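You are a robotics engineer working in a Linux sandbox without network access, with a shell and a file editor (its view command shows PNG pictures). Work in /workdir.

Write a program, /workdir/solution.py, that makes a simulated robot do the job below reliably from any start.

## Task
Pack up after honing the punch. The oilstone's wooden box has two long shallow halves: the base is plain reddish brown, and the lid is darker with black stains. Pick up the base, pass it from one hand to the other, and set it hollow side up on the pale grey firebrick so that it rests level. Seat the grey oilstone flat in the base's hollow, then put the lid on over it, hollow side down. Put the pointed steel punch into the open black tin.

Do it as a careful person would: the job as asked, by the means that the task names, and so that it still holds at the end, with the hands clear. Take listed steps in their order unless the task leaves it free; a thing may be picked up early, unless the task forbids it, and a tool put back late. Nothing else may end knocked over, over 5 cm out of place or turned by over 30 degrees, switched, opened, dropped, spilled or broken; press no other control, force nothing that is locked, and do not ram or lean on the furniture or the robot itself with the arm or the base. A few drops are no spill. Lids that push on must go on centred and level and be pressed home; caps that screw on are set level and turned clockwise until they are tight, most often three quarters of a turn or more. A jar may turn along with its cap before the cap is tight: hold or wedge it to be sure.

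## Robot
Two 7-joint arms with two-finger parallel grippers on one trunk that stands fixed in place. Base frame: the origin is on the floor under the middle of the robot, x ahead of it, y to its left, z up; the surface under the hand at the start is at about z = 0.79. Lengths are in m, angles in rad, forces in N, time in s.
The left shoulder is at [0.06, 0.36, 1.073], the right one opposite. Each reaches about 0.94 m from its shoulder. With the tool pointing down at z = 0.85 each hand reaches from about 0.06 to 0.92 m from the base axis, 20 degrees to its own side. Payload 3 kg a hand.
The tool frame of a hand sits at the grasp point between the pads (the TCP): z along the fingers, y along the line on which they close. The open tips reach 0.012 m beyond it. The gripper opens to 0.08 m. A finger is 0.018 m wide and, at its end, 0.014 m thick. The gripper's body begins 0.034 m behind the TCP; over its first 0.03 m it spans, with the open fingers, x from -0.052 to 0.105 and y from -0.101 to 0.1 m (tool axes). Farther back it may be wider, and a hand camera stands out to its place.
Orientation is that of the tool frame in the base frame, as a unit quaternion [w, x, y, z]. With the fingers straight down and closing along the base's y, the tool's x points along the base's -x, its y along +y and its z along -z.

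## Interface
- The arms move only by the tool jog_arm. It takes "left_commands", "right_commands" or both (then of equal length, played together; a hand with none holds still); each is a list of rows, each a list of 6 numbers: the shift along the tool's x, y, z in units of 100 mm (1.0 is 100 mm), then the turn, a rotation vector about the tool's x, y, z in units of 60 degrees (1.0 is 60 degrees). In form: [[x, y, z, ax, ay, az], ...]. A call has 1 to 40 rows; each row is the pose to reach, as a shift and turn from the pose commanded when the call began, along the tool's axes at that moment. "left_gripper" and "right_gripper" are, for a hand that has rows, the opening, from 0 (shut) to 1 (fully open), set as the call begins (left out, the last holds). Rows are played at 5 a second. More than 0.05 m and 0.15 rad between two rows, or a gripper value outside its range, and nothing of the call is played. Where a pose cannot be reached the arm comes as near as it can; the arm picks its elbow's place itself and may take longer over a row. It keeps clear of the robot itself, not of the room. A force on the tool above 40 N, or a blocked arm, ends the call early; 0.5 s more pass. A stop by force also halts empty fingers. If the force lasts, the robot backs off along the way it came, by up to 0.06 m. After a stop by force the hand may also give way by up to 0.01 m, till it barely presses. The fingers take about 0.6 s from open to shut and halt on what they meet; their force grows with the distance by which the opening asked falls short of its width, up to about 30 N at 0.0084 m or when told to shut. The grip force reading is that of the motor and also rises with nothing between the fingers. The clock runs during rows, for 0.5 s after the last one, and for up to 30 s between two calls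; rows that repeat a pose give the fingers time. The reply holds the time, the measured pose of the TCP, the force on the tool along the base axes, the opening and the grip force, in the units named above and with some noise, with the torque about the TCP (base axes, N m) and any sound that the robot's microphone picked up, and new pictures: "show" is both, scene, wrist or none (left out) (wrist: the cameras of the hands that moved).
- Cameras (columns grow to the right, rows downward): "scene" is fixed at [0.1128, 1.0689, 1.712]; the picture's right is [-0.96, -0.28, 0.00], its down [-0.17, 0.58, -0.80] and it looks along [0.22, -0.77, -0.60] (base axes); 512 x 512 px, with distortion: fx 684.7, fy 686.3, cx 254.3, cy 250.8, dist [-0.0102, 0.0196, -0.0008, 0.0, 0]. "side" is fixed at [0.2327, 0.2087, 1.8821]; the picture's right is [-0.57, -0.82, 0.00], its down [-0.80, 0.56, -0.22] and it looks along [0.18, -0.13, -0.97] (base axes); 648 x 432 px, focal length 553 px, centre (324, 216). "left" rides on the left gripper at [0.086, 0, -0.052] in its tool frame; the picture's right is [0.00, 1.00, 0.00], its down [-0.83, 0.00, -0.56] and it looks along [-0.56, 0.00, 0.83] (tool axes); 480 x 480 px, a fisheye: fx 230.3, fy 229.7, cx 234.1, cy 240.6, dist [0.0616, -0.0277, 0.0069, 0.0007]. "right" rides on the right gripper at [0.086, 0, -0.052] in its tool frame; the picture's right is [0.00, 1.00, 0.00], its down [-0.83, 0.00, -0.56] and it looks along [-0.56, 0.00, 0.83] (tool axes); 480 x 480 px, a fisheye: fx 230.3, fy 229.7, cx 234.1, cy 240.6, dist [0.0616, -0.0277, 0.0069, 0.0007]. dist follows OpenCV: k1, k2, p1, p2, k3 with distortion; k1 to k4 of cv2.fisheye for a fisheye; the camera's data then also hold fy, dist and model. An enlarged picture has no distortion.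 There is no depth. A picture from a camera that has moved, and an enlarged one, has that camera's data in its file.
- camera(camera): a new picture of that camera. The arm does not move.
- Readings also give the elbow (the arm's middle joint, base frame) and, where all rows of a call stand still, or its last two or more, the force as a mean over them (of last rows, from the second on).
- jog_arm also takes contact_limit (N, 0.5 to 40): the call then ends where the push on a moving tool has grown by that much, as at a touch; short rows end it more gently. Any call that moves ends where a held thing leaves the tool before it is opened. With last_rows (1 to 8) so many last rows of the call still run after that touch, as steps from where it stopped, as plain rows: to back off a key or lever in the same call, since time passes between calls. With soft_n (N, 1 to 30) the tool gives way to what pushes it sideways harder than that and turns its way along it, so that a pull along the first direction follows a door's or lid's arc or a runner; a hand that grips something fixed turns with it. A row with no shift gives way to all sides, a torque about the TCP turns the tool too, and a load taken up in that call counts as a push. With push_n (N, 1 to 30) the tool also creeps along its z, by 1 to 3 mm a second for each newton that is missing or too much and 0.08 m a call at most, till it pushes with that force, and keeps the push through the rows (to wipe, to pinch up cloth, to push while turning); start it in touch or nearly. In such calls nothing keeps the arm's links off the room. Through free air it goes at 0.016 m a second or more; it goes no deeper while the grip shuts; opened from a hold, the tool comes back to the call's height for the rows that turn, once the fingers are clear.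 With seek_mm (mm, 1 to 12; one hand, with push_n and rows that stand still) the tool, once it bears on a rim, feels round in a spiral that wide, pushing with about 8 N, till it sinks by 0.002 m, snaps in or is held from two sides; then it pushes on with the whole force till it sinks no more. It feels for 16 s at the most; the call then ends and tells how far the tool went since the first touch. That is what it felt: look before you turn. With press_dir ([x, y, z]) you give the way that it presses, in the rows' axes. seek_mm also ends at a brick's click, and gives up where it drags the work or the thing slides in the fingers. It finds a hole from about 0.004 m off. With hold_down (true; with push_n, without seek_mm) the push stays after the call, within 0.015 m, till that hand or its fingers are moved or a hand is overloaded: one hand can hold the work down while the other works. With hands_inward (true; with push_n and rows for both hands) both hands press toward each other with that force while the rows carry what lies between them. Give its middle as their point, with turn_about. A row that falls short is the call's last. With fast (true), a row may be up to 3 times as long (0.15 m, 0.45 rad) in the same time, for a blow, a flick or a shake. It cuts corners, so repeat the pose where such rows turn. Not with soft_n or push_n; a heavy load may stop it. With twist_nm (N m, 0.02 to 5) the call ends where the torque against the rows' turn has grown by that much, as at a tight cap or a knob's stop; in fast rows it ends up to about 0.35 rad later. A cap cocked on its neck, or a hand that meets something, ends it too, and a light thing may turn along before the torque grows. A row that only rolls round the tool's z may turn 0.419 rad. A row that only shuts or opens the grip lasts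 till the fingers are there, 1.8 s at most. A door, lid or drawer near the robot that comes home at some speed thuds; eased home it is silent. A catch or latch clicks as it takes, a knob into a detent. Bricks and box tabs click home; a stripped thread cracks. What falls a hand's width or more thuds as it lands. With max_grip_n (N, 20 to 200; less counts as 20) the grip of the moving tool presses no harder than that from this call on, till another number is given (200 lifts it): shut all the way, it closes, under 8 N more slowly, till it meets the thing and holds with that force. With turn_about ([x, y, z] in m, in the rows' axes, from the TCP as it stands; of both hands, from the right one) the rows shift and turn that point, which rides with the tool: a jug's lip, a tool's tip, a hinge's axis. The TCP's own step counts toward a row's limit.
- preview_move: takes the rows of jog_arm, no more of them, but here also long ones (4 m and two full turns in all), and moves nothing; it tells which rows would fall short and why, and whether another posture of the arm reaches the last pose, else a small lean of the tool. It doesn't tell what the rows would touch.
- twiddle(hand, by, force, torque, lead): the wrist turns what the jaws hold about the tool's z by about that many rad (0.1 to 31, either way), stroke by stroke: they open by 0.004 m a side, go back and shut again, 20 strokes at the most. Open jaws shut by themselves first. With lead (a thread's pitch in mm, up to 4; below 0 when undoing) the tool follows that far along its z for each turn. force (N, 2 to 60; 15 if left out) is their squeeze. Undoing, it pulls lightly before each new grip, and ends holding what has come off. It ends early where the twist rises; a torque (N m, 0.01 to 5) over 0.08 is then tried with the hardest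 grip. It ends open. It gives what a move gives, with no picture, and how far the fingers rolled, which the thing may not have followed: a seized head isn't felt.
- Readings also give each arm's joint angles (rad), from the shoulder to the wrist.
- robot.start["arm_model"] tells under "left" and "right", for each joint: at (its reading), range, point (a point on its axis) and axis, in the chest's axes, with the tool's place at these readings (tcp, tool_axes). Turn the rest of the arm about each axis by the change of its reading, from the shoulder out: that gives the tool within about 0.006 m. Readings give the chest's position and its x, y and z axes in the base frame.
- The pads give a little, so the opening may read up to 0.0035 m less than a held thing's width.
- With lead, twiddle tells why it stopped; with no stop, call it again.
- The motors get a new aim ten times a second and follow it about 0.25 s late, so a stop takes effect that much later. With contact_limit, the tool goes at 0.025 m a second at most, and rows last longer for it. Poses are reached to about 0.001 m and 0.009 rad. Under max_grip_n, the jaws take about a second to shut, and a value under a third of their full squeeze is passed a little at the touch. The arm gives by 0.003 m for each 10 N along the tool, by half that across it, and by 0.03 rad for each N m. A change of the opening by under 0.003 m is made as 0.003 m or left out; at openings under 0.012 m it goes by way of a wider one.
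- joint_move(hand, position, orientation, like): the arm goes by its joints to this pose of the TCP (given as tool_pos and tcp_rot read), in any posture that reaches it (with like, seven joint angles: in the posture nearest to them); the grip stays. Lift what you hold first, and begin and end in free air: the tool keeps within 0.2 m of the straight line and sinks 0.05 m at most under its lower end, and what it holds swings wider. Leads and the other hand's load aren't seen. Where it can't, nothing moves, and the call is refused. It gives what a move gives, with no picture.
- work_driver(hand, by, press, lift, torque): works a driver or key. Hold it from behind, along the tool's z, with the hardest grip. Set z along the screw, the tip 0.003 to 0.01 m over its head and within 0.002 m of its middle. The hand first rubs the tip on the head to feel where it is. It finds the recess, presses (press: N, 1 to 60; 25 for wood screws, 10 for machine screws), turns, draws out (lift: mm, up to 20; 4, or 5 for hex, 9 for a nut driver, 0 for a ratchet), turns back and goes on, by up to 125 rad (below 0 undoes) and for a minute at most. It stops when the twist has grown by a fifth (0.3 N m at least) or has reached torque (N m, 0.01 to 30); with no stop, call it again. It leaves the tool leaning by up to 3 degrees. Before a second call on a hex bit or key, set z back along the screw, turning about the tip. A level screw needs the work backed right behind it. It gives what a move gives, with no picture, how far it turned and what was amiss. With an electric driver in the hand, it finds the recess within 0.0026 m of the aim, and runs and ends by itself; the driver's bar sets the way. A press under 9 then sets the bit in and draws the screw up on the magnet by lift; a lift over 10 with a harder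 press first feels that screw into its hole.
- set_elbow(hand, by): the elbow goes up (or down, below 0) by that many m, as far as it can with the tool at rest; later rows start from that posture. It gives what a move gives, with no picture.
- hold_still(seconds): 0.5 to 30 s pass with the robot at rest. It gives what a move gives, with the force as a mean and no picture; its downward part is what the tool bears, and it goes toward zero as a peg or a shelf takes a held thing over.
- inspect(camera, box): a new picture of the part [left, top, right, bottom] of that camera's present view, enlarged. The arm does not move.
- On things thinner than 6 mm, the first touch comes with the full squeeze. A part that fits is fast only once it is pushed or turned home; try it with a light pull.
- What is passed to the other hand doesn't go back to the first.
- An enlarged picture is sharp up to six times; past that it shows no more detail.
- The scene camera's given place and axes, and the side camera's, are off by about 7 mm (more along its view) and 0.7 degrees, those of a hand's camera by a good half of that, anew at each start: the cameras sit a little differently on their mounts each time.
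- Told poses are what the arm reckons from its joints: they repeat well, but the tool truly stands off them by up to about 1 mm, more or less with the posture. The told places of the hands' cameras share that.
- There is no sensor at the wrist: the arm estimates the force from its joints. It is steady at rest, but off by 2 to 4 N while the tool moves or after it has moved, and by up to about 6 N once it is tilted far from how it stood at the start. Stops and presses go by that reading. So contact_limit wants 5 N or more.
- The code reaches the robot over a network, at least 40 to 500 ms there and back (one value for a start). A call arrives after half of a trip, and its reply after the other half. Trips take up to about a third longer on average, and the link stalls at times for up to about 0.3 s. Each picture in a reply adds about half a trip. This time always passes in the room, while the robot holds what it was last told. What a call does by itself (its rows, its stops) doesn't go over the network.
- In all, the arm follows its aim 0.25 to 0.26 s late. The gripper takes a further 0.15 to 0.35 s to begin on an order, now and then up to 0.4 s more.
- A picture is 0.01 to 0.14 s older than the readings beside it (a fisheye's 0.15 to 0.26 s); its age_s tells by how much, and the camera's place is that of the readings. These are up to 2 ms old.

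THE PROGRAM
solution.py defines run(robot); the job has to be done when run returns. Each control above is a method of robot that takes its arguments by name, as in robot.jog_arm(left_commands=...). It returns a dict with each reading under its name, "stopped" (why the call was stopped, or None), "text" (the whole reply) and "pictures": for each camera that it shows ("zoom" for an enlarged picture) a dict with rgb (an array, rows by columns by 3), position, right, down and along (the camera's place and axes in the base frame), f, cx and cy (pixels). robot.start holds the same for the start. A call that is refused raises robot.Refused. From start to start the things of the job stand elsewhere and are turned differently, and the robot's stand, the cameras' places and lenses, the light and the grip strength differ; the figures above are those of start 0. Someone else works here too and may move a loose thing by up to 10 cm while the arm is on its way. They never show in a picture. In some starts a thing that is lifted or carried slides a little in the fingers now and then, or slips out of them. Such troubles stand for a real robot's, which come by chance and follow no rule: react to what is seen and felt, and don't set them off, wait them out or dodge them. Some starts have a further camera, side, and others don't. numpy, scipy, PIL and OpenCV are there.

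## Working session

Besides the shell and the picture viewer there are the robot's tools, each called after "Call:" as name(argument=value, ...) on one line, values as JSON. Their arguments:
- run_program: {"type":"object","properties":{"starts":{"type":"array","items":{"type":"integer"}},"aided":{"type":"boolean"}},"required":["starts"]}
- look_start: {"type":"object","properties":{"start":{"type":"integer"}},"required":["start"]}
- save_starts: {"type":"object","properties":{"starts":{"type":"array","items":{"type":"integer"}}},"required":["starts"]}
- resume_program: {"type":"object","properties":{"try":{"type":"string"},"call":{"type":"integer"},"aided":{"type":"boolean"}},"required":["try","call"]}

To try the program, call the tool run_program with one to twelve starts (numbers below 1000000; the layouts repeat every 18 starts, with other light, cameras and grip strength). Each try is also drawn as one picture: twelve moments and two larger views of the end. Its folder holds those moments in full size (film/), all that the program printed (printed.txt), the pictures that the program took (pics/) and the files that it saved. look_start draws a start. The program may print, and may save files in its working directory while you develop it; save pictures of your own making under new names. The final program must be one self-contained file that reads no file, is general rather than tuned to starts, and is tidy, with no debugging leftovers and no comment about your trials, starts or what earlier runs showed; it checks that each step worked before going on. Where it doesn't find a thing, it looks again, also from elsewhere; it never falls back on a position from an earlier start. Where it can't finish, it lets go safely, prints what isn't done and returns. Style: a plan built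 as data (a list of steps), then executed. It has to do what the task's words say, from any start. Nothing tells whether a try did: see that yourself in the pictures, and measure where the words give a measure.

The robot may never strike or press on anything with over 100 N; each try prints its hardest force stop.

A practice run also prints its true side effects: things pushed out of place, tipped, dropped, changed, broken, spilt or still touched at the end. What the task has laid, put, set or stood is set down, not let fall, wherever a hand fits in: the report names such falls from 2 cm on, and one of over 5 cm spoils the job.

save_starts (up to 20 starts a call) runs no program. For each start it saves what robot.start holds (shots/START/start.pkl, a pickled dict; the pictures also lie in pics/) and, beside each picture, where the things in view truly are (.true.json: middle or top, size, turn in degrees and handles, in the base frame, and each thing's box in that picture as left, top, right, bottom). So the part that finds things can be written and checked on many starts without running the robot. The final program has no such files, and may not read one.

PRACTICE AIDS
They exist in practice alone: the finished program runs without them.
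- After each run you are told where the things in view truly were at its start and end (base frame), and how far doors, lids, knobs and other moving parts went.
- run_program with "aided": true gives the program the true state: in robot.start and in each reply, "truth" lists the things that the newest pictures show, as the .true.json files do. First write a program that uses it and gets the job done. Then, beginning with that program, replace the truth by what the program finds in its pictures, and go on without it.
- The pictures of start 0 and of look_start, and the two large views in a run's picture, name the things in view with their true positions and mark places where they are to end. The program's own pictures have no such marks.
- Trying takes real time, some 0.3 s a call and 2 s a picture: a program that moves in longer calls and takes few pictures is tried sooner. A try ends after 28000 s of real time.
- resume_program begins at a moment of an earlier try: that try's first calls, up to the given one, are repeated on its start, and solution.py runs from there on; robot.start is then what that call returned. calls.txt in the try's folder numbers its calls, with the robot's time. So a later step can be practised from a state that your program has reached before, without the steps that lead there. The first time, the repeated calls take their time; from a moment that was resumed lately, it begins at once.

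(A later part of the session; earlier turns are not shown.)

```bash
cd /workdir; cat src/20_arm.py src/30_rig.py src/50_planner.py
```

```text
# ---------------------------------------------------------------- arm kinematics

class Arm:
    """Forward and inverse kinematics of one arm, for many postures at once."""

    def __init__(self, start, hand):
        model = start["arm_model"][hand]
        chest = pose(start["chest position"], np.array(start["chest axes"]).T)
        self.zero = np.array(model["at"])
        self.low, self.high = np.array(model["range"]).T
        self.points = to_world(chest, np.array(model["point"]))
        self.axes = unit(np.array(model["axis"]) @ chest[:3, :3].T)
        axes = Rotation.from_matrix(np.array(model["tool_axes"]).T).as_matrix()
        self.tool = chest @ pose(model["tcp"], axes)
        self.skews = [np.cross(np.eye(3), axis) for axis in self.axes]
        self.easy = np.array([0.3, 0.0, 0.0, 2.0, 0.0, 1.2, (self.low[6] + self.high[6]) / 2])

    def forward(self, joints):
        """Tool poses, and a point on each joint's axis with that axis."""
        count = len(joints)
        frames = np.tile(np.eye(4), (count, 1, 1))
        link = frames.copy()
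        points, axes = np.empty((count, 7, 3)), np.empty((count, 7, 3))
        for i, skew in enumerate(self.skews):
            points[:, i] = frames[:, :3, :3] @ self.points[i] + frames[:, :3, 3]
            axes[:, i] = frames[:, :3, :3] @ self.axes[i]
            angle = (joints[:, i] - self.zero[i])[:, None, None]
            link[:, :3, :3] = np.eye(3) + np.sin(angle) * skew + (1 - np.cos(angle)) * (skew @ skew)
            link[:, :3, 3] = self.points[i] - link[:, :3, :3] @ self.points[i]
            frames = frames @ link
        return frames @ self.tool, points, axes

    def solve(self, goals, seeds, rounds=40, relax=0.15):
        """Postures for the goals, found from the seeds, and whether each goal is met."""
        joints = np.broadcast_to(seeds, (len(goals), 7)).copy()
        for k in range(rounds + 1):
            tools, points, axes = self.forward(joints)
            error = np.hstack([goals[:, :3, 3] - tools[:, :3, 3],
                               0.3 * rotation_vector(goals[:, :3, :3] @ tools[:, :3, :3].transpose(0, 2, 1))])
            if k == rounds:
                return joints, norm(error) < 0.001
            columns = np.dstack([np.cross(axes, tools[:, None, :3, 3] - points), 0.3 * axes])
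            jacobian = columns.transpose(0, 2, 1)
            wish = 2 * (np.clip(joints, self.low + 0.45, self.high - 0.45) - joints)
            wish[:, 2] -= joints[:, 2]
            wish *= relax if k < rounds - 8 else 0.0
            rest = error[..., None] - jacobian @ wish[..., None]
            step = wish + (columns @ np.linalg.solve(jacobian @ columns + 4e-4 * np.eye(6), rest))[..., 0]
            step /= np.maximum(1.0, np.abs(step).max(axis=1, keepdims=True) / 0.4)
            joints = np.clip(joints + step, self.low + 0.05, self.high - 0.05)
            joints[:, 3] = np.maximum(joints[:, 3], STRAIGHT_ELBOW)

    def strain(self, joints):
        """How near postures come to joint limits, to a stretched arm and to a straight wrist."""
        room = np.minimum(joints - self.low, self.high - joints)
        limits = (np.maximum(0, 1 - room / 0.45) ** 2).sum(axis=1)
        stretched = np.maximum(0, 1 - (joints[:, 3] - STRAIGHT_ELBOW) / 0.4) ** 2
        wrist = np.maximum(0, 1 - joints[:, 5] / 0.5) ** 2
        return limits + stretched + wrist + 0.2 * joints[:, 2] ** 2 + 0.03 * joints[:, 4] ** 2

    def postures(self, goals):
        """The easiest posture for each goal and its strain, which is infinite out of reach."""
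        goals = np.asarray(goals)
        seeds = np.tile(self.easy, (2, len(goals), 1))
        seeds[0, :, 6] -= 1.5
        seeds[1, :, 6] += 1.5
        joints, met = self.solve(np.concatenate([goals, goals]), seeds.reshape(-1, 7))
        strain = np.where(met, self.strain(joints), np.inf).reshape(2, -1)
        best, each = strain.argmin(axis=0), np.arange(len(goals))
        return joints.reshape(2, -1, 7)[best, each], strain[best, each]

    def balls(self, joints):
        """Middles and radii of balls that cover the arm from the shoulder to the flange."""
        tools, points, axes = self.forward(joints)
        shoulder, elbow, wrist, aside = points[:, 0], points[:, 3], points[:, 4], axes[:, 5]
        back = axes[:, 4] * np.sign(np.einsum("ni,ni->n", axes[:, 4], elbow - wrist))[:, None]
        cover = [(shoulder, 0.13), ((shoulder + points[:, 2]) / 2, 0.09), (elbow, 0.12),
                 (wrist + 0.32 * back, 0.07), (wrist + 0.23 * back + 0.015 * aside, 0.07),
                 (wrist + 0.15 * back + 0.07 * aside, 0.045), (wrist + 0.08 * back + 0.085 * aside, 0.045),
                 (wrist + 0.07 * aside, 0.06), (wrist, 0.06)]
        middles = np.stack([middle for middle, _ in cover], axis=1)
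        radii = np.array([radius for _, radius in cover])
        return np.hstack([middles, to_world(tools, WRIST_BALLS[:, :3])]), np.r_[radii, WRIST_BALLS[:, 3]]


# ---------------------------------------------------------------- the robot and what is known of the room

@dataclass
class Hold:
    """A thing in a hand: its frame in the tool's, and the width that the fingers grip."""
    name: str
    frame: np.ndarray
    width: float


def paced(path, step, swing):
    """One pose a row along the path, with a gentle start and end."""
    changes = np.array([change_between(a, b) for a, b in zip(path, path[1:])])
    efforts = np.maximum(norm(changes[:, :3]) / step, norm(changes[:, 3:]) / swing) + 1e-6
    count = int(efforts.sum()) + 3
    middles = np.arange(count) + 0.5
    speeds = np.minimum(1, np.minimum(middles, count - middles) / 2)
    places = np.interp(np.cumsum(speeds) / speeds.sum() * efforts.sum(),
                       np.r_[0, np.cumsum(efforts)], np.arange(len(path)))
    legs = np.minimum(places.astype(int), len(changes) - 1)
    return [nudged(path[k], changes[k] * (place - k)) for k, place in zip(legs, places)]


class Rig:
    """The robot's readings and basic moves, with the places of the things and what the hands hold."""

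    def __init__(self, robot):
        self.robot = robot
        self.reading = robot.start
        self.arms = {hand: Arm(robot.start, hand) for hand in HANDS}
        self.places = {}
        self.holds = {}

    def tool(self, hand):
        w, x, y, z = self.reading[f"{hand}_tcp_rot"]
        return pose(self.reading[f"{hand}_tool_pos"], Rotation.from_quat([x, y, z, w]).as_matrix())

    def joints(self, hand):
        return np.array(self.reading[f"{hand}_joint angles"], float)

    def opening(self, hand):
        return round(float(self.reading[f"{hand}_opening"]), 4)

    def holder(self, name):
        return next((hand for hand, hold in self.holds.items() if hold.name == name), None)

    def things(self, without=()):
        return [solid for name in THINGS if name in self.places and name not in without
                for solid in placed(SOLIDS[name], self.places[name])]

    def is_propped(self, name, frame):
        """Whether another thing keeps this one from lying flat on the table there."""
        skin = to_world(shift(z=0.003) @ laid_flat(name, frame), thing_skin(name))
        return distance(self.things((name,)), skin).min() < -0.001

    def furniture(self):
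        return placed(FURNITURE, self.places["table"])

    def limb(self, hand, tool=None, joints=None):
        """The solids of a hand and its arm, as they stand or in the given pose and posture."""
        tool, joints = (self.tool(hand), self.joints(hand)) if tool is None else (tool, joints)
        middles, radii = self.arms[hand].balls(joints[None])
        return placed(hand_solids(self.opening(hand)), tool) + [
            Solid(pose(middle), np.full(3, radius), "ball") for middle, radius in zip(middles[0], radii)]

    def take_in(self, reply):
        """Adopt a reply's readings, and notice when a held thing has gone."""
        self.reading = reply
        gone = [self.holds.pop(hand).name for hand, hold in list(self.holds.items())
                if self.opening(hand) < hold.width - 0.007]
        for name in set(gone):
            del self.places[name]
        for hand, hold in self.holds.items():
            self.places[hold.name] = self.tool(hand) @ hold.frame
        if gone:
            raise Trouble(f"the {gone[0]} slipped out of the fingers")
        return reply["stopped"]

    def play(self, rows, **options):
        """Send each hand through its poses, one a row; returns why that was stopped, if it was."""
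        count = max(map(len, rows.values()))
        for part in np.array_split(np.arange(count), (count + 39) // 40):
            for hand, poses in rows.items():
                tool = self.tool(hand)
                changes = np.array([change_between(tool, poses[min(k, len(poses) - 1)]) for k in part])
                options[f"{hand}_commands"] = (changes * np.repeat([10, 3 / np.pi], 3)).tolist()
            stopped = self.take_in(self.robot.jog_arm(**options))
            if stopped:
                return stopped
        return None

    def follow(self, hand, legs, **options):
        rows = []
        for leg in legs:
            wary = hand in self.holds or leg[-1][2, 3] < TABLE_TOP + 0.2
            rows += paced(leg, *((0.024, 0.1) if wary else (0.042, 0.135)))
        stopped = self.play({hand: rows}, **options)
        if stopped:
            raise Trouble(f"the {hand} arm was stopped: {stopped}")

    def move(self, hand, goal, **options):
        self.follow(hand, [[self.tool(hand), goal]], **options)

    def settle(self, hand, goal):
        """Go straight to the goal and work off what the arm stays short of it."""
        for _ in range(3):
            self.move(hand, goal)
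            off, angle = difference(self.tool(hand), goal)
            if off < 0.0007 and angle < 0.006:
                return
        if off > 0.004 or angle > 0.03:
            raise Trouble(f"the {hand} arm does not reach its pose")

    def feel(self, hand, goal, limit):
        """Creep to the goal; returns whether a touch ended the way."""
        return bool(self.play({hand: paced([self.tool(hand), goal], 0.003, 0.03)}, contact_limit=limit))

    def creep(self, hand, goal):
        """Creep to the goal; returns whether the way was free."""
        return not self.feel(hand, goal, 9) or difference(self.tool(hand), goal)[0] < 0.003

    def grip(self, hand, opening, rows=5):
        self.play({hand: [self.tool(hand)] * rows}, **{f"{hand}_gripper": min(1.0, opening / FULL_OPENING)})


# ---------------------------------------------------------------- choosing grasps, poses and ways

@dataclass
class Grasp:
    """The tool's frame in the thing's, the width gripped and the opening to come with."""
    frame: np.ndarray
    width: float
    opening: float
    cost: float


def crowding(room):
    """The cost of having so little room."""
    return np.where(room > 0.0005, 0.02 / (np.clip(room, 0, 0.04) + 0.001) - 0.02 / 0.041, np.inf)


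def tip_drop(lean):
    return FINGERTIP * np.cos(np.radians(lean)) + 0.008 * abs(np.sin(np.radians(lean)))


def box_grasps(name, side, offsets, leans, rolls=(0,), rises=(0,)):
    """Grasps across a long box from the given side."""
    _, half_width, half_height = np.abs(side[:3, :3].T @ HALF[name])
    depth = min(GRIP_DEPTH[name] if half_height < 0.01 else 0.017, 2 * half_height - 0.003)
    for end, offset, lean, roll, rise in itertools.product((0, 180), offsets, leans, rolls, rises):
        frame = (side @ turn("z", end) @ shift(offset, 0, half_height + tip_drop(lean) - depth + rise)
                 @ turn("x", roll) @ turn("y", 180 + lean))
        cost = (offset / EASY_OFFSET[name]) ** 2 + (lean / 40) ** 2 + abs(roll) / 10 + (rise / 0.003) ** 2
        yield Grasp(frame, 2 * half_width, min(FULL_OPENING, round(2 * half_width + 0.022, 3)), cost)


def punch_grasps(frame):
    """Slanted grasps behind the punch's middle, so that its other end can be lowered into the tin."""
    along = frame[:3, 0]
    across = unit(np.cross(UP, along))
    side = inverse(frame) @ pose(frame[:3, 3], np.column_stack([along, across, np.cross(along, across)]))
    for end, offset, lean, roll, opening in itertools.product((180, 0), (0.022,), (25, 35, 44), (0, -15, 15),
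                                                              (0.036, 0.028)):
        height = tip_drop(lean) - 0.0072 + 0.028 * abs(np.sin(np.radians(roll)))
        grasp = side @ turn("z", end) @ turn("x", roll) @ shift(offset, 0, height) @ turn("y", 180 + lean)
        cost = 0.8 * (end == 0) + abs(lean - 38) / 30 + abs(roll) / 4 + 0.5 * (opening < 0.03)
        yield Grasp(grasp, 0.0165, opening, cost)


GRIP_DEPTH = {"base": 0.013, "lid": 0.0135, "stone": 0.0085}
EASY_OFFSET = {"base": 0.07, "lid": 0.04, "stone": 0.012}


def grasps_of(name, frame):
    if name == "punch":
        return list(punch_grasps(frame))
    side, leans = upper_side(frame), (-12, 0, 12, 24, 34, 42)
    if name == "stone":
        return list(box_grasps(name, side, (0, -0.01, 0.01, -0.02, 0.02), leans, (0, -5, 5, -10, 10), (0, 0.002)))
    offsets = np.r_[np.arange(-0.09, 0.091, 0.015), 0.096, 0.1, 0.103]
    if tilt(frame @ side) > 7:
        return list(box_grasps(name, side, offsets, leans, (0, -6, 6), (0, 0.003, 0.0055)))
    return (list(box_grasps(name, side, offsets, leans, (0,), (0, 0.002)))
            + list(box_grasps(name, side, (0, -0.03, 0.03), (0, 15), (-6, 6), (0, 0.003))))


class Planner:
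    """Weighs candidate poses and ways by reach and by the room that they leave."""

    def __init__(self, rig):
        self.rig = rig

    def rate(self, hand, tools, skin, things):
        """Cost of and posture for each tool pose."""
        tools, arm = np.asarray(tools), self.rig.arms[hand]
        top, *walls = self.rig.furniture()
        cost = np.where(gaps([top], tools, skin) > 0.0005, 0.0, np.inf)
        joints = np.zeros((len(tools), 7))
        live = np.flatnonzero(np.isfinite(cost))
        cost[live] += crowding(gaps(things + walls, tools[live], skin))
        live = np.flatnonzero(np.isfinite(cost))
        if len(live):
            joints[live], strain = arm.postures(tools[live])
            cost[live] += 2 * strain + crowding(self.arm_room(hand, joints[live], things + walls + [top]))
        return cost, joints

    def arm_room(self, hand, joints, solids):
        middles, radii = self.rig.arms[hand].balls(joints)
        return (distance(solids, middles[:, 1:]) - radii[1:]).min(axis=1)

    def rate_grasps(self, hand, name, grasps, frames, without=()):
        """Cost of and posture for each grasp on a thing in the best of the frames."""
        cost, joints = np.full((len(frames), len(grasps)), np.inf), np.zeros((len(frames), len(grasps), 7))
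        things = self.rig.things((name, *without))
        for (k, frame), opening in itertools.product(enumerate(frames), {grasp.opening for grasp in grasps}):
            some = [i for i, grasp in enumerate(grasps) if grasp.opening == opening]
            cost[k, some], joints[k, some] = self.rate(hand, [frame @ grasps[i].frame for i in some],
                                                       hand_skin(opening), things)
        best, each = cost.argmin(axis=0), np.arange(len(grasps))
        return cost[best, each], joints[best, each]

    def seats(self, name):
        """The two frames, end for end, in which a thing sits on the one meant to bear it."""
        bearer, height = SEATS[name]
        frame = self.rig.places[bearer]
        return [pose(frame[:3, 3] + height * UP) @ turn("z", heading(frame) + end) for end in (0, 180)]

    def pick(self, name, hands, sequel):
        """The best hand, grasp and posture to pick a thing up; sequel prices what the grasp must allow next."""
        frame = self.rig.places[name]
        grasps, options = grasps_of(name, frame), []
        for hand, surcharge in hands.items():
            cost, joints = self.rate_grasps(hand, name, grasps, [frame])
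            options += [(cost[i] + grasp.cost + surcharge, hand, grasp, joints[i])
                        for i, grasp in enumerate(grasps) if np.isfinite(cost[i])]
        best, lowest_cost = None, np.inf
        for count, (cost, *option) in enumerate(sorted(options, key=lambda option: option[0])):
            if cost > lowest_cost - 0.3 or count >= (16 if best else 80):
                break
            cost += sequel(*option[:2])
            if cost < lowest_cost:
                best, lowest_cost = option, cost
        if best is None:
            raise Trouble(f"no hand can take the {name} as it lies")
        return best

    def seating(self, hand, name, held, opening):
        """Cost, tool pose and posture for putting a held thing on its seat."""
        tools = [seat @ inverse(held) for seat in self.seats(name)]
        cost, joints = self.rate(hand, tools, hand_skin(opening), self.rig.things((name, *bearers(name))))
        best = cost.argmin()
        return cost[best], tools[best], joints[best]

    def stowing(self, hand, held):
        """Cost, tool pose and posture in which the held punch stands on the tin's floor."""
        tin, tools, prices = self.rig.places["tin"], [], []
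        for yaw, lean, roll in itertools.product(range(0, 360, 20), (-60, -50, -40, -30, -20, 0, 20), (0, -18, 18)):
            tool = turn("z", yaw) @ turn("x", roll) @ turn("y", 180 + lean)
            punch = tool @ held
            down = -punch[:3, 0] * np.sign(punch[2, 0])
            for back, spare in itertools.product((0.0, 0.015), (0.0, 0.006, 0.012)):
                if down[2] < -0.82:
                    rise = TABLE_TOP + TIN_WALL + spare - lowest("punch", punch)
                    tools.append(shift(*(tin[:2, 3] - back * down[:2]), rise) @ tool)
                    prices.append(200 * spare + abs(roll) / 40 + abs(np.degrees(np.arccos(-down[2])) - 20) / 25)
        if not tools:
            return np.inf, None, None
        tools, skin = np.array(tools), np.vstack([hand_skin(PUNCH_RELEASE), to_world(held, thing_skin("punch"))])
        prices = prices + crowding(gaps(placed(SOLIDS["tin"], tin), tools, skin))
        few = np.argsort(prices)[:400]
        cost, joints = self.rate(hand, tools[few], hand_skin(PUNCH_RELEASE), self.rig.things(("punch", "tin")))
        best = (cost + prices[few]).argmin()
        return cost[best] + prices[few][best], tools[few][best], joints[best]

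    def shelving(self, hand):
        """Cost, tool pose and posture in which what a hand holds rests on a free part of the table."""
        hold, tools = self.rig.holds[hand], []
        ground = to_world(self.rig.places["table"], np.mgrid[-0.15:0.16:0.05, -0.25:0.26:0.05, 0:1].reshape(3, -1).T)
        for spot, yaw in itertools.product(ground, range(0, 360, 30)):
            tools.append(laid_flat(hold.name, pointing_down(spot, yaw) @ hold.frame) @ inverse(hold.frame))
        skin = np.vstack([hand_skin(release_opening(hold)), to_world(hold.frame, thing_skin(hold.name))])[::3]
        cost, joints = self.rate(hand, shift(z=0.005) @ np.array(tools), skin, self.rig.things((hold.name,)))
        return cost.min(), tools[cost.argmin()], joints[cost.argmin()]

    def takings(self, taker, name):
        """The grasps with which a hand could set a thing on its seat, the best first."""
        grasps = list(box_grasps(name, np.eye(4), np.arange(-0.075, 0.076, 0.015), (0, 15, 30)))
        cost, _ = self.rate_grasps(taker, name, grasps, self.seats(name), bearers(name))
        return sorted((Grasp(grasp.frame, grasp.width, grasp.opening, 2 * grasp.cost + extra)
                       for grasp, extra in zip(grasps, cost) if np.isfinite(extra)), key=lambda grasp: grasp.cost)

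    @staticmethod
    def matches(takings, given, opening):
        """Cost of each taking grasp while the giving tool has the frame given on the same thing."""
        frames = np.array([grasp.frame for grasp in takings]).reshape(-1, 4, 4)
        giver = hand_solids(opening) + [Solid(pose(ball[:3]), np.full(3, ball[3]), "ball") for ball in WRIST_BALLS]
        giver = placed(giver, given)
        wrists = (distance(giver, to_world(frames, WRIST_BALLS[:, :3])) - WRIST_BALLS[:, 3]).min(axis=1)
        room = np.minimum(gaps(giver, frames, hand_skin(FULL_OPENING)), wrists)
        return np.array([grasp.cost for grasp in takings]) + crowding(room - 0.012)

    def meeting_frames(self, name, giver, given):
        """Frames, low over the middle of the table, in which a hand might offer a thing, and their prices."""
        table, frames, prices = self.rig.places["table"], [], []
        turns = [turn("z", yaw) @ turn("y", pitch) @ turn("x", roll) for yaw, pitch, roll in
                 itertools.product(range(0, 360, 20), (0, -30, 30), range(-120, 121, 15))]
        turns = [frame for frame in turns if (frame @ given)[2, 2] < 0.55 and (frame @ given)[0, 2] > -0.6
                 and (frame @ given)[1, 2] * SIDE[giver] < 0.1 and frame[1, 2] * SIDE[giver] < 0.1]
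        tall = self.rig.things((name, "lid", "stone", "punch", "brick"))
        for x, y, z in itertools.product((0.42, 0.5, 0.58, 0.66), (-0.16, -0.08, 0.0, 0.08), (0.95, 1.0, 1.05, 1.12)):
            inside = (HALF["table"][:2] - np.abs(to_local(table, np.array([x, y, z]))[:2])).min()
            free = distance(tall, np.array([[x, y, TABLE_TOP + 0.05]]))[0]
            price = 8 * (z - 0.95) + 25 * max(0, 0.2 - inside) + 15 * max(0, 0.15 - free)
            frames += [shift(x, y, z) @ frame for frame in turns]
            prices += [price + abs(frame[2, 0]) - 0.8 * frame[2, 2] for frame in turns]
        return np.array(frames), np.array(prices)

    def meeting(self, giver):
        """The thing's frame, the taker's grasp and both postures for passing what a hand holds."""
        hold, taker = self.rig.holds[giver], OTHER[giver]
        given, things = inverse(hold.frame), self.rig.things((hold.name,))
        opening = release_opening(hold)
        takings = self.takings(taker, hold.name)
        fits = self.matches(takings, given, opening)
        frames, prices = self.meeting_frames(hold.name, giver, given)
        few = np.argsort(prices + np.random.default_rng(0).uniform(0, 4, len(prices)))[:1500]
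        frames, prices = frames[few], prices[few]
        skin = np.vstack([hand_skin(opening), to_world(hold.frame, thing_skin(hold.name))])[::4]
        cost, giving = self.rate(giver, frames @ given, skin, things)
        few = np.argsort(cost + prices)[:600]
        frames, prices, giving = frames[few], (cost + prices)[few], giving[few]
        options = []
        for end in (-1, 1):
            for k in [k for k in np.argsort(fits) if np.isfinite(fits[k]) and takings[k].frame[0, 0] * end > 0][:1]:
                cost, taking = self.rate(taker, frames @ takings[k].frame, hand_skin(FULL_OPENING)[::3], things)
                options += [(total, frames[i], takings[k], giving[i], taking[i])
                            for i, total in enumerate(cost + prices + fits[k]) if np.isfinite(total)]
        for _, frame, grasp, giving, taking in sorted(options, key=lambda option: option[0])[:60]:
            ends = {giver: (frame @ given, giving), taker: (frame @ grasp.frame, taking)}
            if all(self.can_back_off(hand, *ends[hand], things, self.rig.limb(OTHER[hand], *ends[OTHER[hand]]))
                   for hand in HANDS):
                return frame, grasp, giving, taking
        raise Trouble(f"the hands find no place to pass the {hold.name}")

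    def can_back_off(self, hand, tool, joints, things, other_limb):
        way = line(tool, tool @ shift(z=-STAND_OFF))
        postures, met = self.rig.arms[hand].solve(way, joints, 14)
        solids = things + self.rig.furniture()
        return (met.all() and self.arm_room(hand, postures, solids + other_limb).min() > 0.012
                and gaps(solids, way, hand_skin(FULL_OPENING)).min() > 0.02)

    def surroundings(self, hand):
        """The skin of a hand with its load, and all that it has to keep clear of."""
        rig, hold = self.rig, self.rig.holds.get(hand)
        skin = hand_skin(round(rig.opening(hand), 3))
        if hold:
            skin = np.vstack([skin, to_world(hold.frame, thing_skin(hold.name))])
        return skin, rig.things((hold.name,) if hold else ()) + rig.furniture() + rig.limb(OTHER[hand])

    def lift(self, hand):
        """Legs that take a thing just gripped up and out from between its neighbours."""
        tool, (skin, solids) = self.rig.tool(hand), self.surroundings(hand)
        best, lowest_cost = None, np.inf
        sidesteps = [np.zeros(3)] + [turn("z", yaw)[:3, 0] * far for yaw in range(0, 360, 45) for far in (0.012, 0.03)]
        for rise, sidestep in itertools.product((0.025, 0.05, 0.08, 0.105), sidesteps):
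            corners = [tool, shift(z=rise) @ tool, pose(sidestep + (rise + 0.012) * UP) @ tool]
            ahead = np.concatenate([line(corners[1], corners[2], 0.01), line(corners[2], shift(z=0.17 - rise) @ corners[2])])
            room = gaps(solids, ahead, skin[::2])
            cost = 0.02 / (max(room.min(), -0.0045) + 0.005) + 8 * rise + 10 * norm(sidestep)
            if cost < lowest_cost and self.rig.arms[hand].solve(np.array(corners[1:]), self.rig.joints(hand), 14)[1].all():
                best, lowest_cost = [corners[:2], corners[1:]], cost
        return best or [[tool, shift(z=0.03) @ tool]]

    def way(self, hand, goal, posture):
        """Legs that lead up, across and down to the goal, no higher than the room calls for."""
        rig, arm = self.rig, self.rig.arms[hand]
        start, (skin, solids) = rig.tool(hand), self.surroundings(hand)
        carried = rig.holds[hand].frame[:3, 3] if hand in rig.holds else np.zeros(3)
        ends, postures = np.array([start, goal]), np.array([rig.joints(hand), posture])
        postures[1] = arm.solve(ends[1:], posture, 20)[0][0]
        least = min(0.004, gaps(solids, ends, skin).min() - 0.0015, self.arm_room(hand, postures, solids).min() - 0.004)
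        inward = unit((arm.points[0] - ends[:, :3, 3]) * [1, 1, 0])
        best, lowest_cost = None, np.inf
        for rise, draw, straight in itertools.product((0, 0.03, 0.06, 0.09, 0.12, 0.16, 0.22, 0.3), (0, 0.04, 0.12), (1, 0)):
            cost = 6 * rise + 8 * draw + (0.0 if straight else 1.0)
            if cost >= lowest_cost:
                continue
            rises = np.maximum(0, ends[:, 2, 3].min() + rise - ends[:, 2, 3])
            far = norm(ends[:, :2, 3] - arm.points[0, :2]) > 0.6
            tops = ends.copy()
            tops[:, :3, 3] += rises[:, None] * UP + draw * far[:, None] * inward
            turning, met = arm.solve(tops, postures, 14, 0.0)
            if not met.all():
                continue
            parts = np.linspace(0, 1, int(np.abs(turning[1] - turning[0]).sum() / 0.16) + 3)[:, None]
            seeds = turning[0] + parts * (turning[1] - turning[0])
            across = arm.forward(seeds)[0]
            track = to_world(across, carried[None])[:, 0]
            across[:, :3, 3] += straight * (track[0] + parts * (track[-1] - track[0]) - track)
            across[[0, -1]] = tops
            joints, met = arm.solve(across, seeds, 12, 0.0)
            if not met.all() or np.abs(np.diff(joints, axis=0)).max() > 0.35:
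                continue
            legs = [line(start, tops[0]), across, line(tops[1], goal)]
            room = np.minimum(gaps(solids, across, skin), self.arm_room(hand, joints, solids))
            upright_room = gaps(solids, np.concatenate(legs[::2]), skin)
            if min(room.min(), upright_room.min()) < least:
                continue
            cost += 0.06 / (np.clip(room.min(), 0, 0.035) + 0.001) - 0.06 / 0.036
            cost += 0.06 * np.mean(1 / (np.clip(room, 0, 0.035) + 0.001) - 1 / 0.036)
            cost += 0.01 / (max(upright_room.min(), 0) + 0.001) - 0.01 / 0.041
            if cost < lowest_cost:
                best, lowest_cost = [leg for leg in legs if max(difference(leg[0], leg[-1])) > 0.001 or leg is across], cost
        if best is None:
            raise NoWay(f"the {hand} arm finds no free way")
        return best


SEATS = {"base": ("brick", HALF["brick"][2] + HALF["base"][2]),
         "stone": ("base", HALF["base"][2] - HOLLOW_DEPTH + HALF["stone"][2]),
         "lid": ("stone", HOLLOW_DEPTH - HALF["stone"][2] + HALF["lid"][2])}
PUNCH_RELEASE = 0.027
STAND_OFF = 0.06


def bearers(name):
    """The things under one that sits on its seat."""
    return (SEATS[name][0], *bearers(SEATS[name][0])) if name in SEATS else ()


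def release_opening(hold):
    return PUNCH_RELEASE if hold.name == "punch" else min(FULL_OPENING, round(hold.width + 0.018, 3))
```

```bash
cd /workdir; cut -c1-220 src/40_views.py; 
```

```text
# ---------------------------------------------------------------- how things look

# A colour is (brightness, warmth, tint) in log units, less that of the table top. Each surface
# is a mix of blobs of such colours: (share, middle, spread).
COLOUR_AXES = np.array([[1 / 3, 1 / 3, 1 / 3], [1, 0, -1], [1, -2, 1]], np.float32)
BLACK_LEVEL = 12
PAINTS = {
    "room": [(0.8, (0.1, -0.23, -0.01), (0.35, 0.08, 0.025)), (0.2, (-0.8, -0.2, -0.04), (0.4, 0.08, 0.05))],
    "table": [(0.65, (0.03, -0.01, 0.0), (0.12, 0.03, 0.012)), (0.35, (-0.15, 0.01, 0.0), (0.22, 0.05, 0.019))],
    "brick": [(0.6, (0.64, -0.12, -0.063), (0.1, 0.025, 0.012)), (0.4, (0.1, -0.11, -0.064), (0.4, 0.07, 0.016))],
    "base": [(0.7, (0.24, 0.335, 0.043), (0.15, 0.04, 0.013)), (0.3, (-0.25, 0.33, 0.03), (0.45, 0.08, 0.022))],
    "lid": [(0.65, (0.09, 0.3, -0.075), (0.13, 0.04, 0.018)), (0.35, (-0.05, 0.2, -0.022), (0.3, 0.07, 0.022))],
    "stone": [(0.6, (0.35, -0.164, -0.01), (0.1, 0.022, 0.01)), (0.4, (0.12, -0.14, -0.007), (0.25, 0.055, 0.013))],
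    "tin": [(0.65, (-0.8, -0.125, -0.037), (0.55, 0.05, 0.03)), (0.35, (-0.52, -0.02, -0.057), (0.25, 0.035, 0.02))],
    "spool": [(0.6, (0.14, -0.155, -0.043), (0.18, 0.03, 0.012)), (0.4, (-0.3, 0.17, -0.018), (0.45, 0.1, 0.02))],
    "punch": [(0.3, (0.27, -0.2, -0.015), (0.4, 0.07, 0.014)), (0.7, (-0.35, -0.21, -0.005), (0.35, 0.08, 0.022))],
}
EDGE_RADIUS = {"table": (0.0, 0.0), "brick": (0.004, 0.004), "base": (0.001, 0.003), "lid": (0.002, 0.002),
               "stone": (0.001, 0.001)}


def likeness(name, colours):
    """Log density of the colours among those of a surface."""
    return np.log(0.3 + sum(share * np.exp(-0.5 * norm((colours - middle) / spread) ** 2) / (15.75 * np.prod(spread))
                            for share, middle, spread in PAINTS[name]))


@functools.cache
def facets(name, count):
    """Points spread evenly over a thing's surface, each with its outward normal times its area."""
    half, (u, v) = HALF[name], ((np.arange(count) + 0.5) * [[1 / count], [0.618034]]) % 1
    if name in PROFILES:
        along, radius = np.array(PROFILES[name])
        areas = np.r_[0, np.cumsum(np.pi * (radius[1:] + radius[:-1]) * np.hypot(np.diff(along), np.diff(radius)))]
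        band = np.searchsorted(areas, u * areas[-1]) - 1
        out = np.column_stack([np.cos(2 * np.pi * v), np.sin(2 * np.pi * v), 0 * v])
        points = out * np.interp(u * areas[-1], areas, radius)[:, None] + np.interp(u * areas[-1], areas, along)[:, None] * UP
        normals = unit(out * np.diff(along)[band, None] - UP * np.diff(radius)[band, None]) * areas[-1] / count
        order = [2, 0, 1] if name == "punch" else [0, 1, 2]
        return points[:, order], normals[:, order]
    points, normals, areas = [], [], 4 * half.prod() / half
    for axis, side in itertools.product(range(3), (-1, 1)):
        some = int(count * areas[axis] / areas.sum() / 2) + 1
        flat = ((np.arange(some)[:, None] + 0.5) * [1 / some, 0.618034]) % 1 * 2 - 1
        points.append(np.insert(flat, axis, side, axis=1) * half)
        normals.append(np.tile(side * np.eye(3)[axis] * areas[axis] / some, (some, 1)))
    return np.vstack(points), np.vstack(normals)


@functools.cache
def wires(name):
    """Stations along a thing's rounded edges: middle, direction, outward direction and radius."""
    half, stations = HALF[name], []
    if name == "punch":
        stations = [[0.0545 * side, 0, 0, 0, 0, 0, side, 0, 0, 0.0] for side in (-1, 1)] * 2
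        for x, side in itertools.product(np.linspace(-0.05, 0.048, 22), (-1, 1)):
            stations.append([x, 0, 0, side, 0, 0, 0, 0, 0, np.interp(x, *PROFILES[name])])
    elif name in PROFILES:
        shaft, bead = {"tin": (0.04, 0.0015), "spool": (0.02, 0.001)}[name]
        for angle in np.linspace(0, 2 * np.pi, 40, endpoint=False):
            c, s, reach = np.cos(angle), np.sin(angle), half[0] - bead
            stations.append([reach * c, reach * s, half[2] - bead, -s, c, 0, 0.707 * c, 0.707 * s, 0.707, bead])
    else:
        for axis, a, b in itertools.product(range(2), (-1, 1), (-1, 1)):
            radius, out = EDGE_RADIUS[name][b > 0], np.insert([a, b], axis, 0)
            for part in np.linspace(-1, 1, int(110 * np.sqrt(half[axis]))):
                middle = out * (half - radius) + np.eye(3)[axis] * part * (half[axis] - 0.006)
                stations.append([*middle, *np.eye(3)[axis], *unit(out), radius])
    stations = np.array(stations)
    return stations[:, :3], stations[:, 3:6], stations[:, 6:9], stations[:, 9:]


def outline(name, eye):
    """The edges seen from eye, all in the thing's frame: points, directions, outward normals, and
    whether each lies against the background rather than against another face."""
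    middles, alongs, outs, radii = wires(name)
    sights = unit(middles - eye)
    alongs = np.where(alongs.any(axis=1, keepdims=True), alongs, unit(np.cross(sights, outs)))
    normals = unit(np.cross(sights, alongs))
    facing = np.einsum("ni,ni->n", normals, outs)
    normals[facing < 0] *= -1
    skyline = (np.abs(facing) > 0.7) | (norm(outs) == 0)
    seen = skyline | (np.einsum("ni,ni->n", sights, outs) < 0)
    points = middles + radii * np.where(skyline[:, None], normals, outs)
    return points[seen], alongs[seen], normals[seen], skyline[seen]


# ---------------------------------------------------------------- pictures

COARSE = 2


class Camera:
    """A hand's fisheye camera: its lens, its frame in the tool's and the colour it gives the table."""

    def __init__(self, picture):
        self.focal = np.array([picture["f"], picture["fy"]])
        self.centre = np.array([picture["cx"], picture["cy"]])
        self.bend = np.r_[picture["dist"][::-1], 1.0]
        self.size = np.array(picture["rgb"].shape[1::-1])
        grid = np.stack(np.meshgrid(*(np.arange(0, size, COARSE) for size in self.size)), axis=-1)
        self.grid = self.rays(grid.reshape(-1, 2))
        self.field = ((self.grid[:, 2] > 0.47) & (np.minimum(grid, self.size - grid).min(axis=-1) > 4).ravel())
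        self.mount = CAMERA_MOUNT
        self.table_colour = None

    def pixels(self, points):
        aside = norm(points[..., :2]) + 1e-12
        angle = np.arctan2(aside, points[..., 2])
        return points[..., :2] * (angle * np.polyval(self.bend, angle ** 2) / aside)[..., None] * self.focal + self.centre

    def rays(self, pixels):
        flat, angles = (pixels - self.centre) / self.focal, np.linspace(0, 1.7, 1000)
        angle = np.interp(norm(flat), angles * np.polyval(self.bend, angles ** 2), angles)[..., None]
        return np.concatenate([unit(flat) * np.sin(angle), np.cos(angle)], axis=-1)

    def cells(self, points):
        """For each point, the index of the nearest of the grid's rays."""
        columns, rows = self.size // COARSE
        cells = np.clip(self.pixels(points) / COARSE + 0.5, 0, (columns - 1, rows - 1)).astype(int)
        return cells[..., 1] * columns + cells[..., 0]


class View:
    """A picture, with where it was taken and what parts of the robot stand in it."""

    def __init__(self, rig, hand, camera, picture):
        axes = np.column_stack([picture["right"], picture["down"], picture["along"]]) @ CAMERA_MOUNT[:3, :3].T
        self.hand, self.camera = hand, camera
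        self.tool = pose(rig.tool(hand)[:3, 3], Rotation.from_matrix(axes).as_matrix())
        self.sway = np.eye(4)
        self.image = cv2.GaussianBlur(picture["rgb"].astype(np.float32), (0, 0), 0.8) + BLACK_LEVEL
        self.colours = np.log(cv2.blur(self.image, (3, 3))[::COARSE, ::COARSE]).reshape(-1, 3) @ COLOUR_AXES.T
        limbs = placed(hand_solids(rig.opening(hand))[:7], self.tool) + rig.limb(OTHER[hand])
        self.limb_depth = np.where(camera.field, self.depth_of(limbs, 0.003), 0.0)
        self.drawn, self.likenesses = {}, {}

    @property
    def eye(self):
        return self.tool @ self.camera.mount @ self.sway

    def depth_of(self, solids, grow=0.0):
        eye = self.eye
        rays = self.camera.grid @ eye[:3, :3].T
        return np.min([solid.hit(eye[:3, 3], rays, grow) for solid in solids], axis=0)

    def likeness(self, name):
        if name not in self.likenesses:
            self.likenesses[name] = likeness(name, self.colours - self.camera.table_colour)
        return self.likenesses[name]

    def expected(self, places):
        """For each of the grid's rays, the depth and the index of the nearest of the placed things."""
        depths = []
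        for name, frame in places.items():
            seen_as = inverse(self.eye) @ frame
            if name not in self.drawn or np.abs(self.drawn[name][0] - seen_as).max() > 0.001:
                self.drawn[name] = seen_as, self.depth_of(placed(SOLIDS[name], frame))
            depths.append(self.drawn[name][1])
        depths = np.array(depths + [np.full(len(self.colours), 9.0)])
        return depths.min(axis=0), depths.argmin(axis=0)

    def witness(self, name, others):
        """A function that tells, for frames of a thing, how many pixels speak for it less those that
        speak against it, how many would show it, and how many it would cover in all."""
        depth, owner = self.expected(others)
        depth = np.minimum(depth + 0.003, self.limb_depth)
        rivals = np.choose(owner, [self.likeness(other) for other in (*others, "room")])
        own = np.max([self.likeness(kin) for kin in ((name, "brick", *HALVES) if name == "table" else (name,))], axis=0)
        blends_in = (owner == len(others)) & (name not in ("table", *HALVES))
        votes = np.clip((own - rivals) / 3, -1, np.where(blends_in, 0.2, 1.0))
        to_eye, pixels = inverse(self.eye), self.camera.focal.prod()

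        def testify(frames, count):
            (points, normals), frames = facets(name, count), to_eye @ frames
            eyes = -np.einsum("nji,nj->ni", frames[:, :3, :3], frames[:, :3, 3])
            facing = eyes @ normals.T - np.einsum("ni,ni->n", points, normals)
            which, front = np.nonzero(facing > 0)
            points = to_world(frames, points)[which, front]
            away, cells = norm(points), self.camera.cells(points)
            cover = pixels * facing[which, front] / away ** 3
            shown = cover * (away < depth[cells])
            return np.array([np.bincount(which, weights, len(frames)) for weights in (shown * votes[cells], shown, cover)])
        return testify

    def border(self, frames, others, width):
        """For frames of the table, the share of its outline across which the colour changes."""
        middles, _, outs, _ = wires("table")
        inner, outer = (self.camera.cells(to_world(inverse(self.eye) @ frames, (middles + side * outs * [1, 1, 0])[::5]))
                        for side in (-width, width))
        change = np.minimum(1, norm((self.colours[inner] - self.colours[outer]) / [0.3, 0.15, 0.1]))
        clear = self.unhidden("table", others)
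        return np.where(np.minimum(clear[inner], clear[outer]) > 2, change, 0.5).mean(axis=1)

    def sample(self, pixels):
        pixels = pixels.astype(np.float32).reshape(len(pixels), -1, 2)
        return cv2.remap(self.image, pixels, None, cv2.INTER_CUBIC, borderMode=cv2.BORDER_REPLICATE)

    def unhidden(self, name, places):
        """Depths along the grid's rays up to which nothing hides, or nearly hides, a thing."""
        others = {other: frame for other, frame in places.items() if other not in (name, "table")}
        depth = np.minimum(self.expected(others)[0] + 0.004, self.limb_depth)
        return ndimage.minimum_filter(depth.reshape(self.camera.size[::-1] // COARSE), 3).ravel()

    def edges(self, name, places, reach):
        """The thing's edges as found within reach of where they should be: for each its point and
        normal in the thing's frame, the ray that shows it, its trust and how many were sought."""
        frame, clear = places[name], self.unhidden(name, places)
        seen_as, camera = inverse(self.eye) @ frame, self.camera
        points, alongs, normals, skyline = outline(name, inverse(seen_as)[:3, 3])
        spots = to_world(seen_as, points)
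        grounded = (to_world(frame, points)[:, 2] < frame[2, 3] - 0.3 * HALF[name][2]) & (name != "punch")
        keep = (norm(spots) * 0.98 < clear[camera.cells(spots)]) & (skyline | ~grounded)
        if not keep.any():
            return None
        points, alongs, normals, spots = points[keep], alongs[keep], normals[keep], spots[keep]
        pixels = camera.pixels(spots)
        along = unit(camera.pixels(to_world(seen_as, points + 1e-4 * alongs)) - pixels)
        across = along[:, ::-1] * [1, -1]
        leeway = np.clip(reach * camera.focal[0] / norm(spots), 1.0, 12.0)[:, None]
        steps = np.arange(-2 * leeway.max() - 1, 2 * leeway.max() + 1.1, 0.5)
        lines = pixels[:, None] + steps[:, None] * across[:, None]
        profile = sum(self.sample(lines + aside * along[:, None]) for aside in (-2, -1, 0, 1, 2))
        level = ndimage.uniform_filter1d(profile, 13, axis=1)
        change = 0.3 * np.maximum(profile - level, 0) if name == "tin" else np.gradient(profile, axis=1)
        slope = norm(change @ COLOUR_AXES.T * [1, 1.3, 1.3])
        peaks = (slope[:, 1:-1] >= slope[:, :-2]) & (slope[:, 1:-1] > slope[:, 2:])
        contrast = norm(change / level @ COLOUR_AXES.T * [1, 1.3, 1.3])[:, 1:-1] * peaks
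        best, each = (np.sqrt(contrast) * np.exp(-0.5 * (steps[1:-1] / leeway) ** 2)).argmax(axis=1), np.arange(len(spots))
        before, top, after = (slope[each, best + k] for k in range(3))
        offset = steps[best + 1] + 0.25 * np.clip((before - after) / (before - 2 * top + after - 1e-9), -1, 1)
        trust = np.clip(contrast[each, best] / 0.02 - 0.3, 0, 1) * np.where(skyline & ~grounded, 1.0, 0.25)[keep]
        return points, normals, camera.rays(pixels + offset[:, None] * across), trust

    def hollowness(self, name, places):
        """How unevenly the broad face that a box half turns to the camera is lit across its width,
        and how many pixels show that; these count as negative if it should be the closed face."""
        seen_as, clear = inverse(self.eye) @ places[name], self.unhidden(name, places)
        eye = inverse(seen_as)[:3, 3]
        y, x = np.meshgrid(np.linspace(-0.029, 0.029, 30), np.linspace(-0.08, 0.08, 33))
        spots = to_world(seen_as, np.dstack([x, y, 0 * x + np.sign(eye[2]) * HALF[name][2]]))
        spots = spots[(norm(spots) < clear[self.camera.cells(spots)]).all(axis=1)]
        if len(spots) < 8:
            return 0.0, 0.0
        light = np.median(np.log(self.sample(self.camera.pixels(spots)).mean(axis=-1)), axis=0)
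        self.light = light
        cover = self.camera.focal.prod() * 3e-4 * (abs(eye[2]) - HALF[name][2]) / norm(spots[:, 15]) ** 3
        return (np.std(light - np.polyval(np.polyfit(y[0], light, 2), y[0])),
                cover.sum() * np.sign(eye[2]) * HOLLOW_SIDE[name])
```

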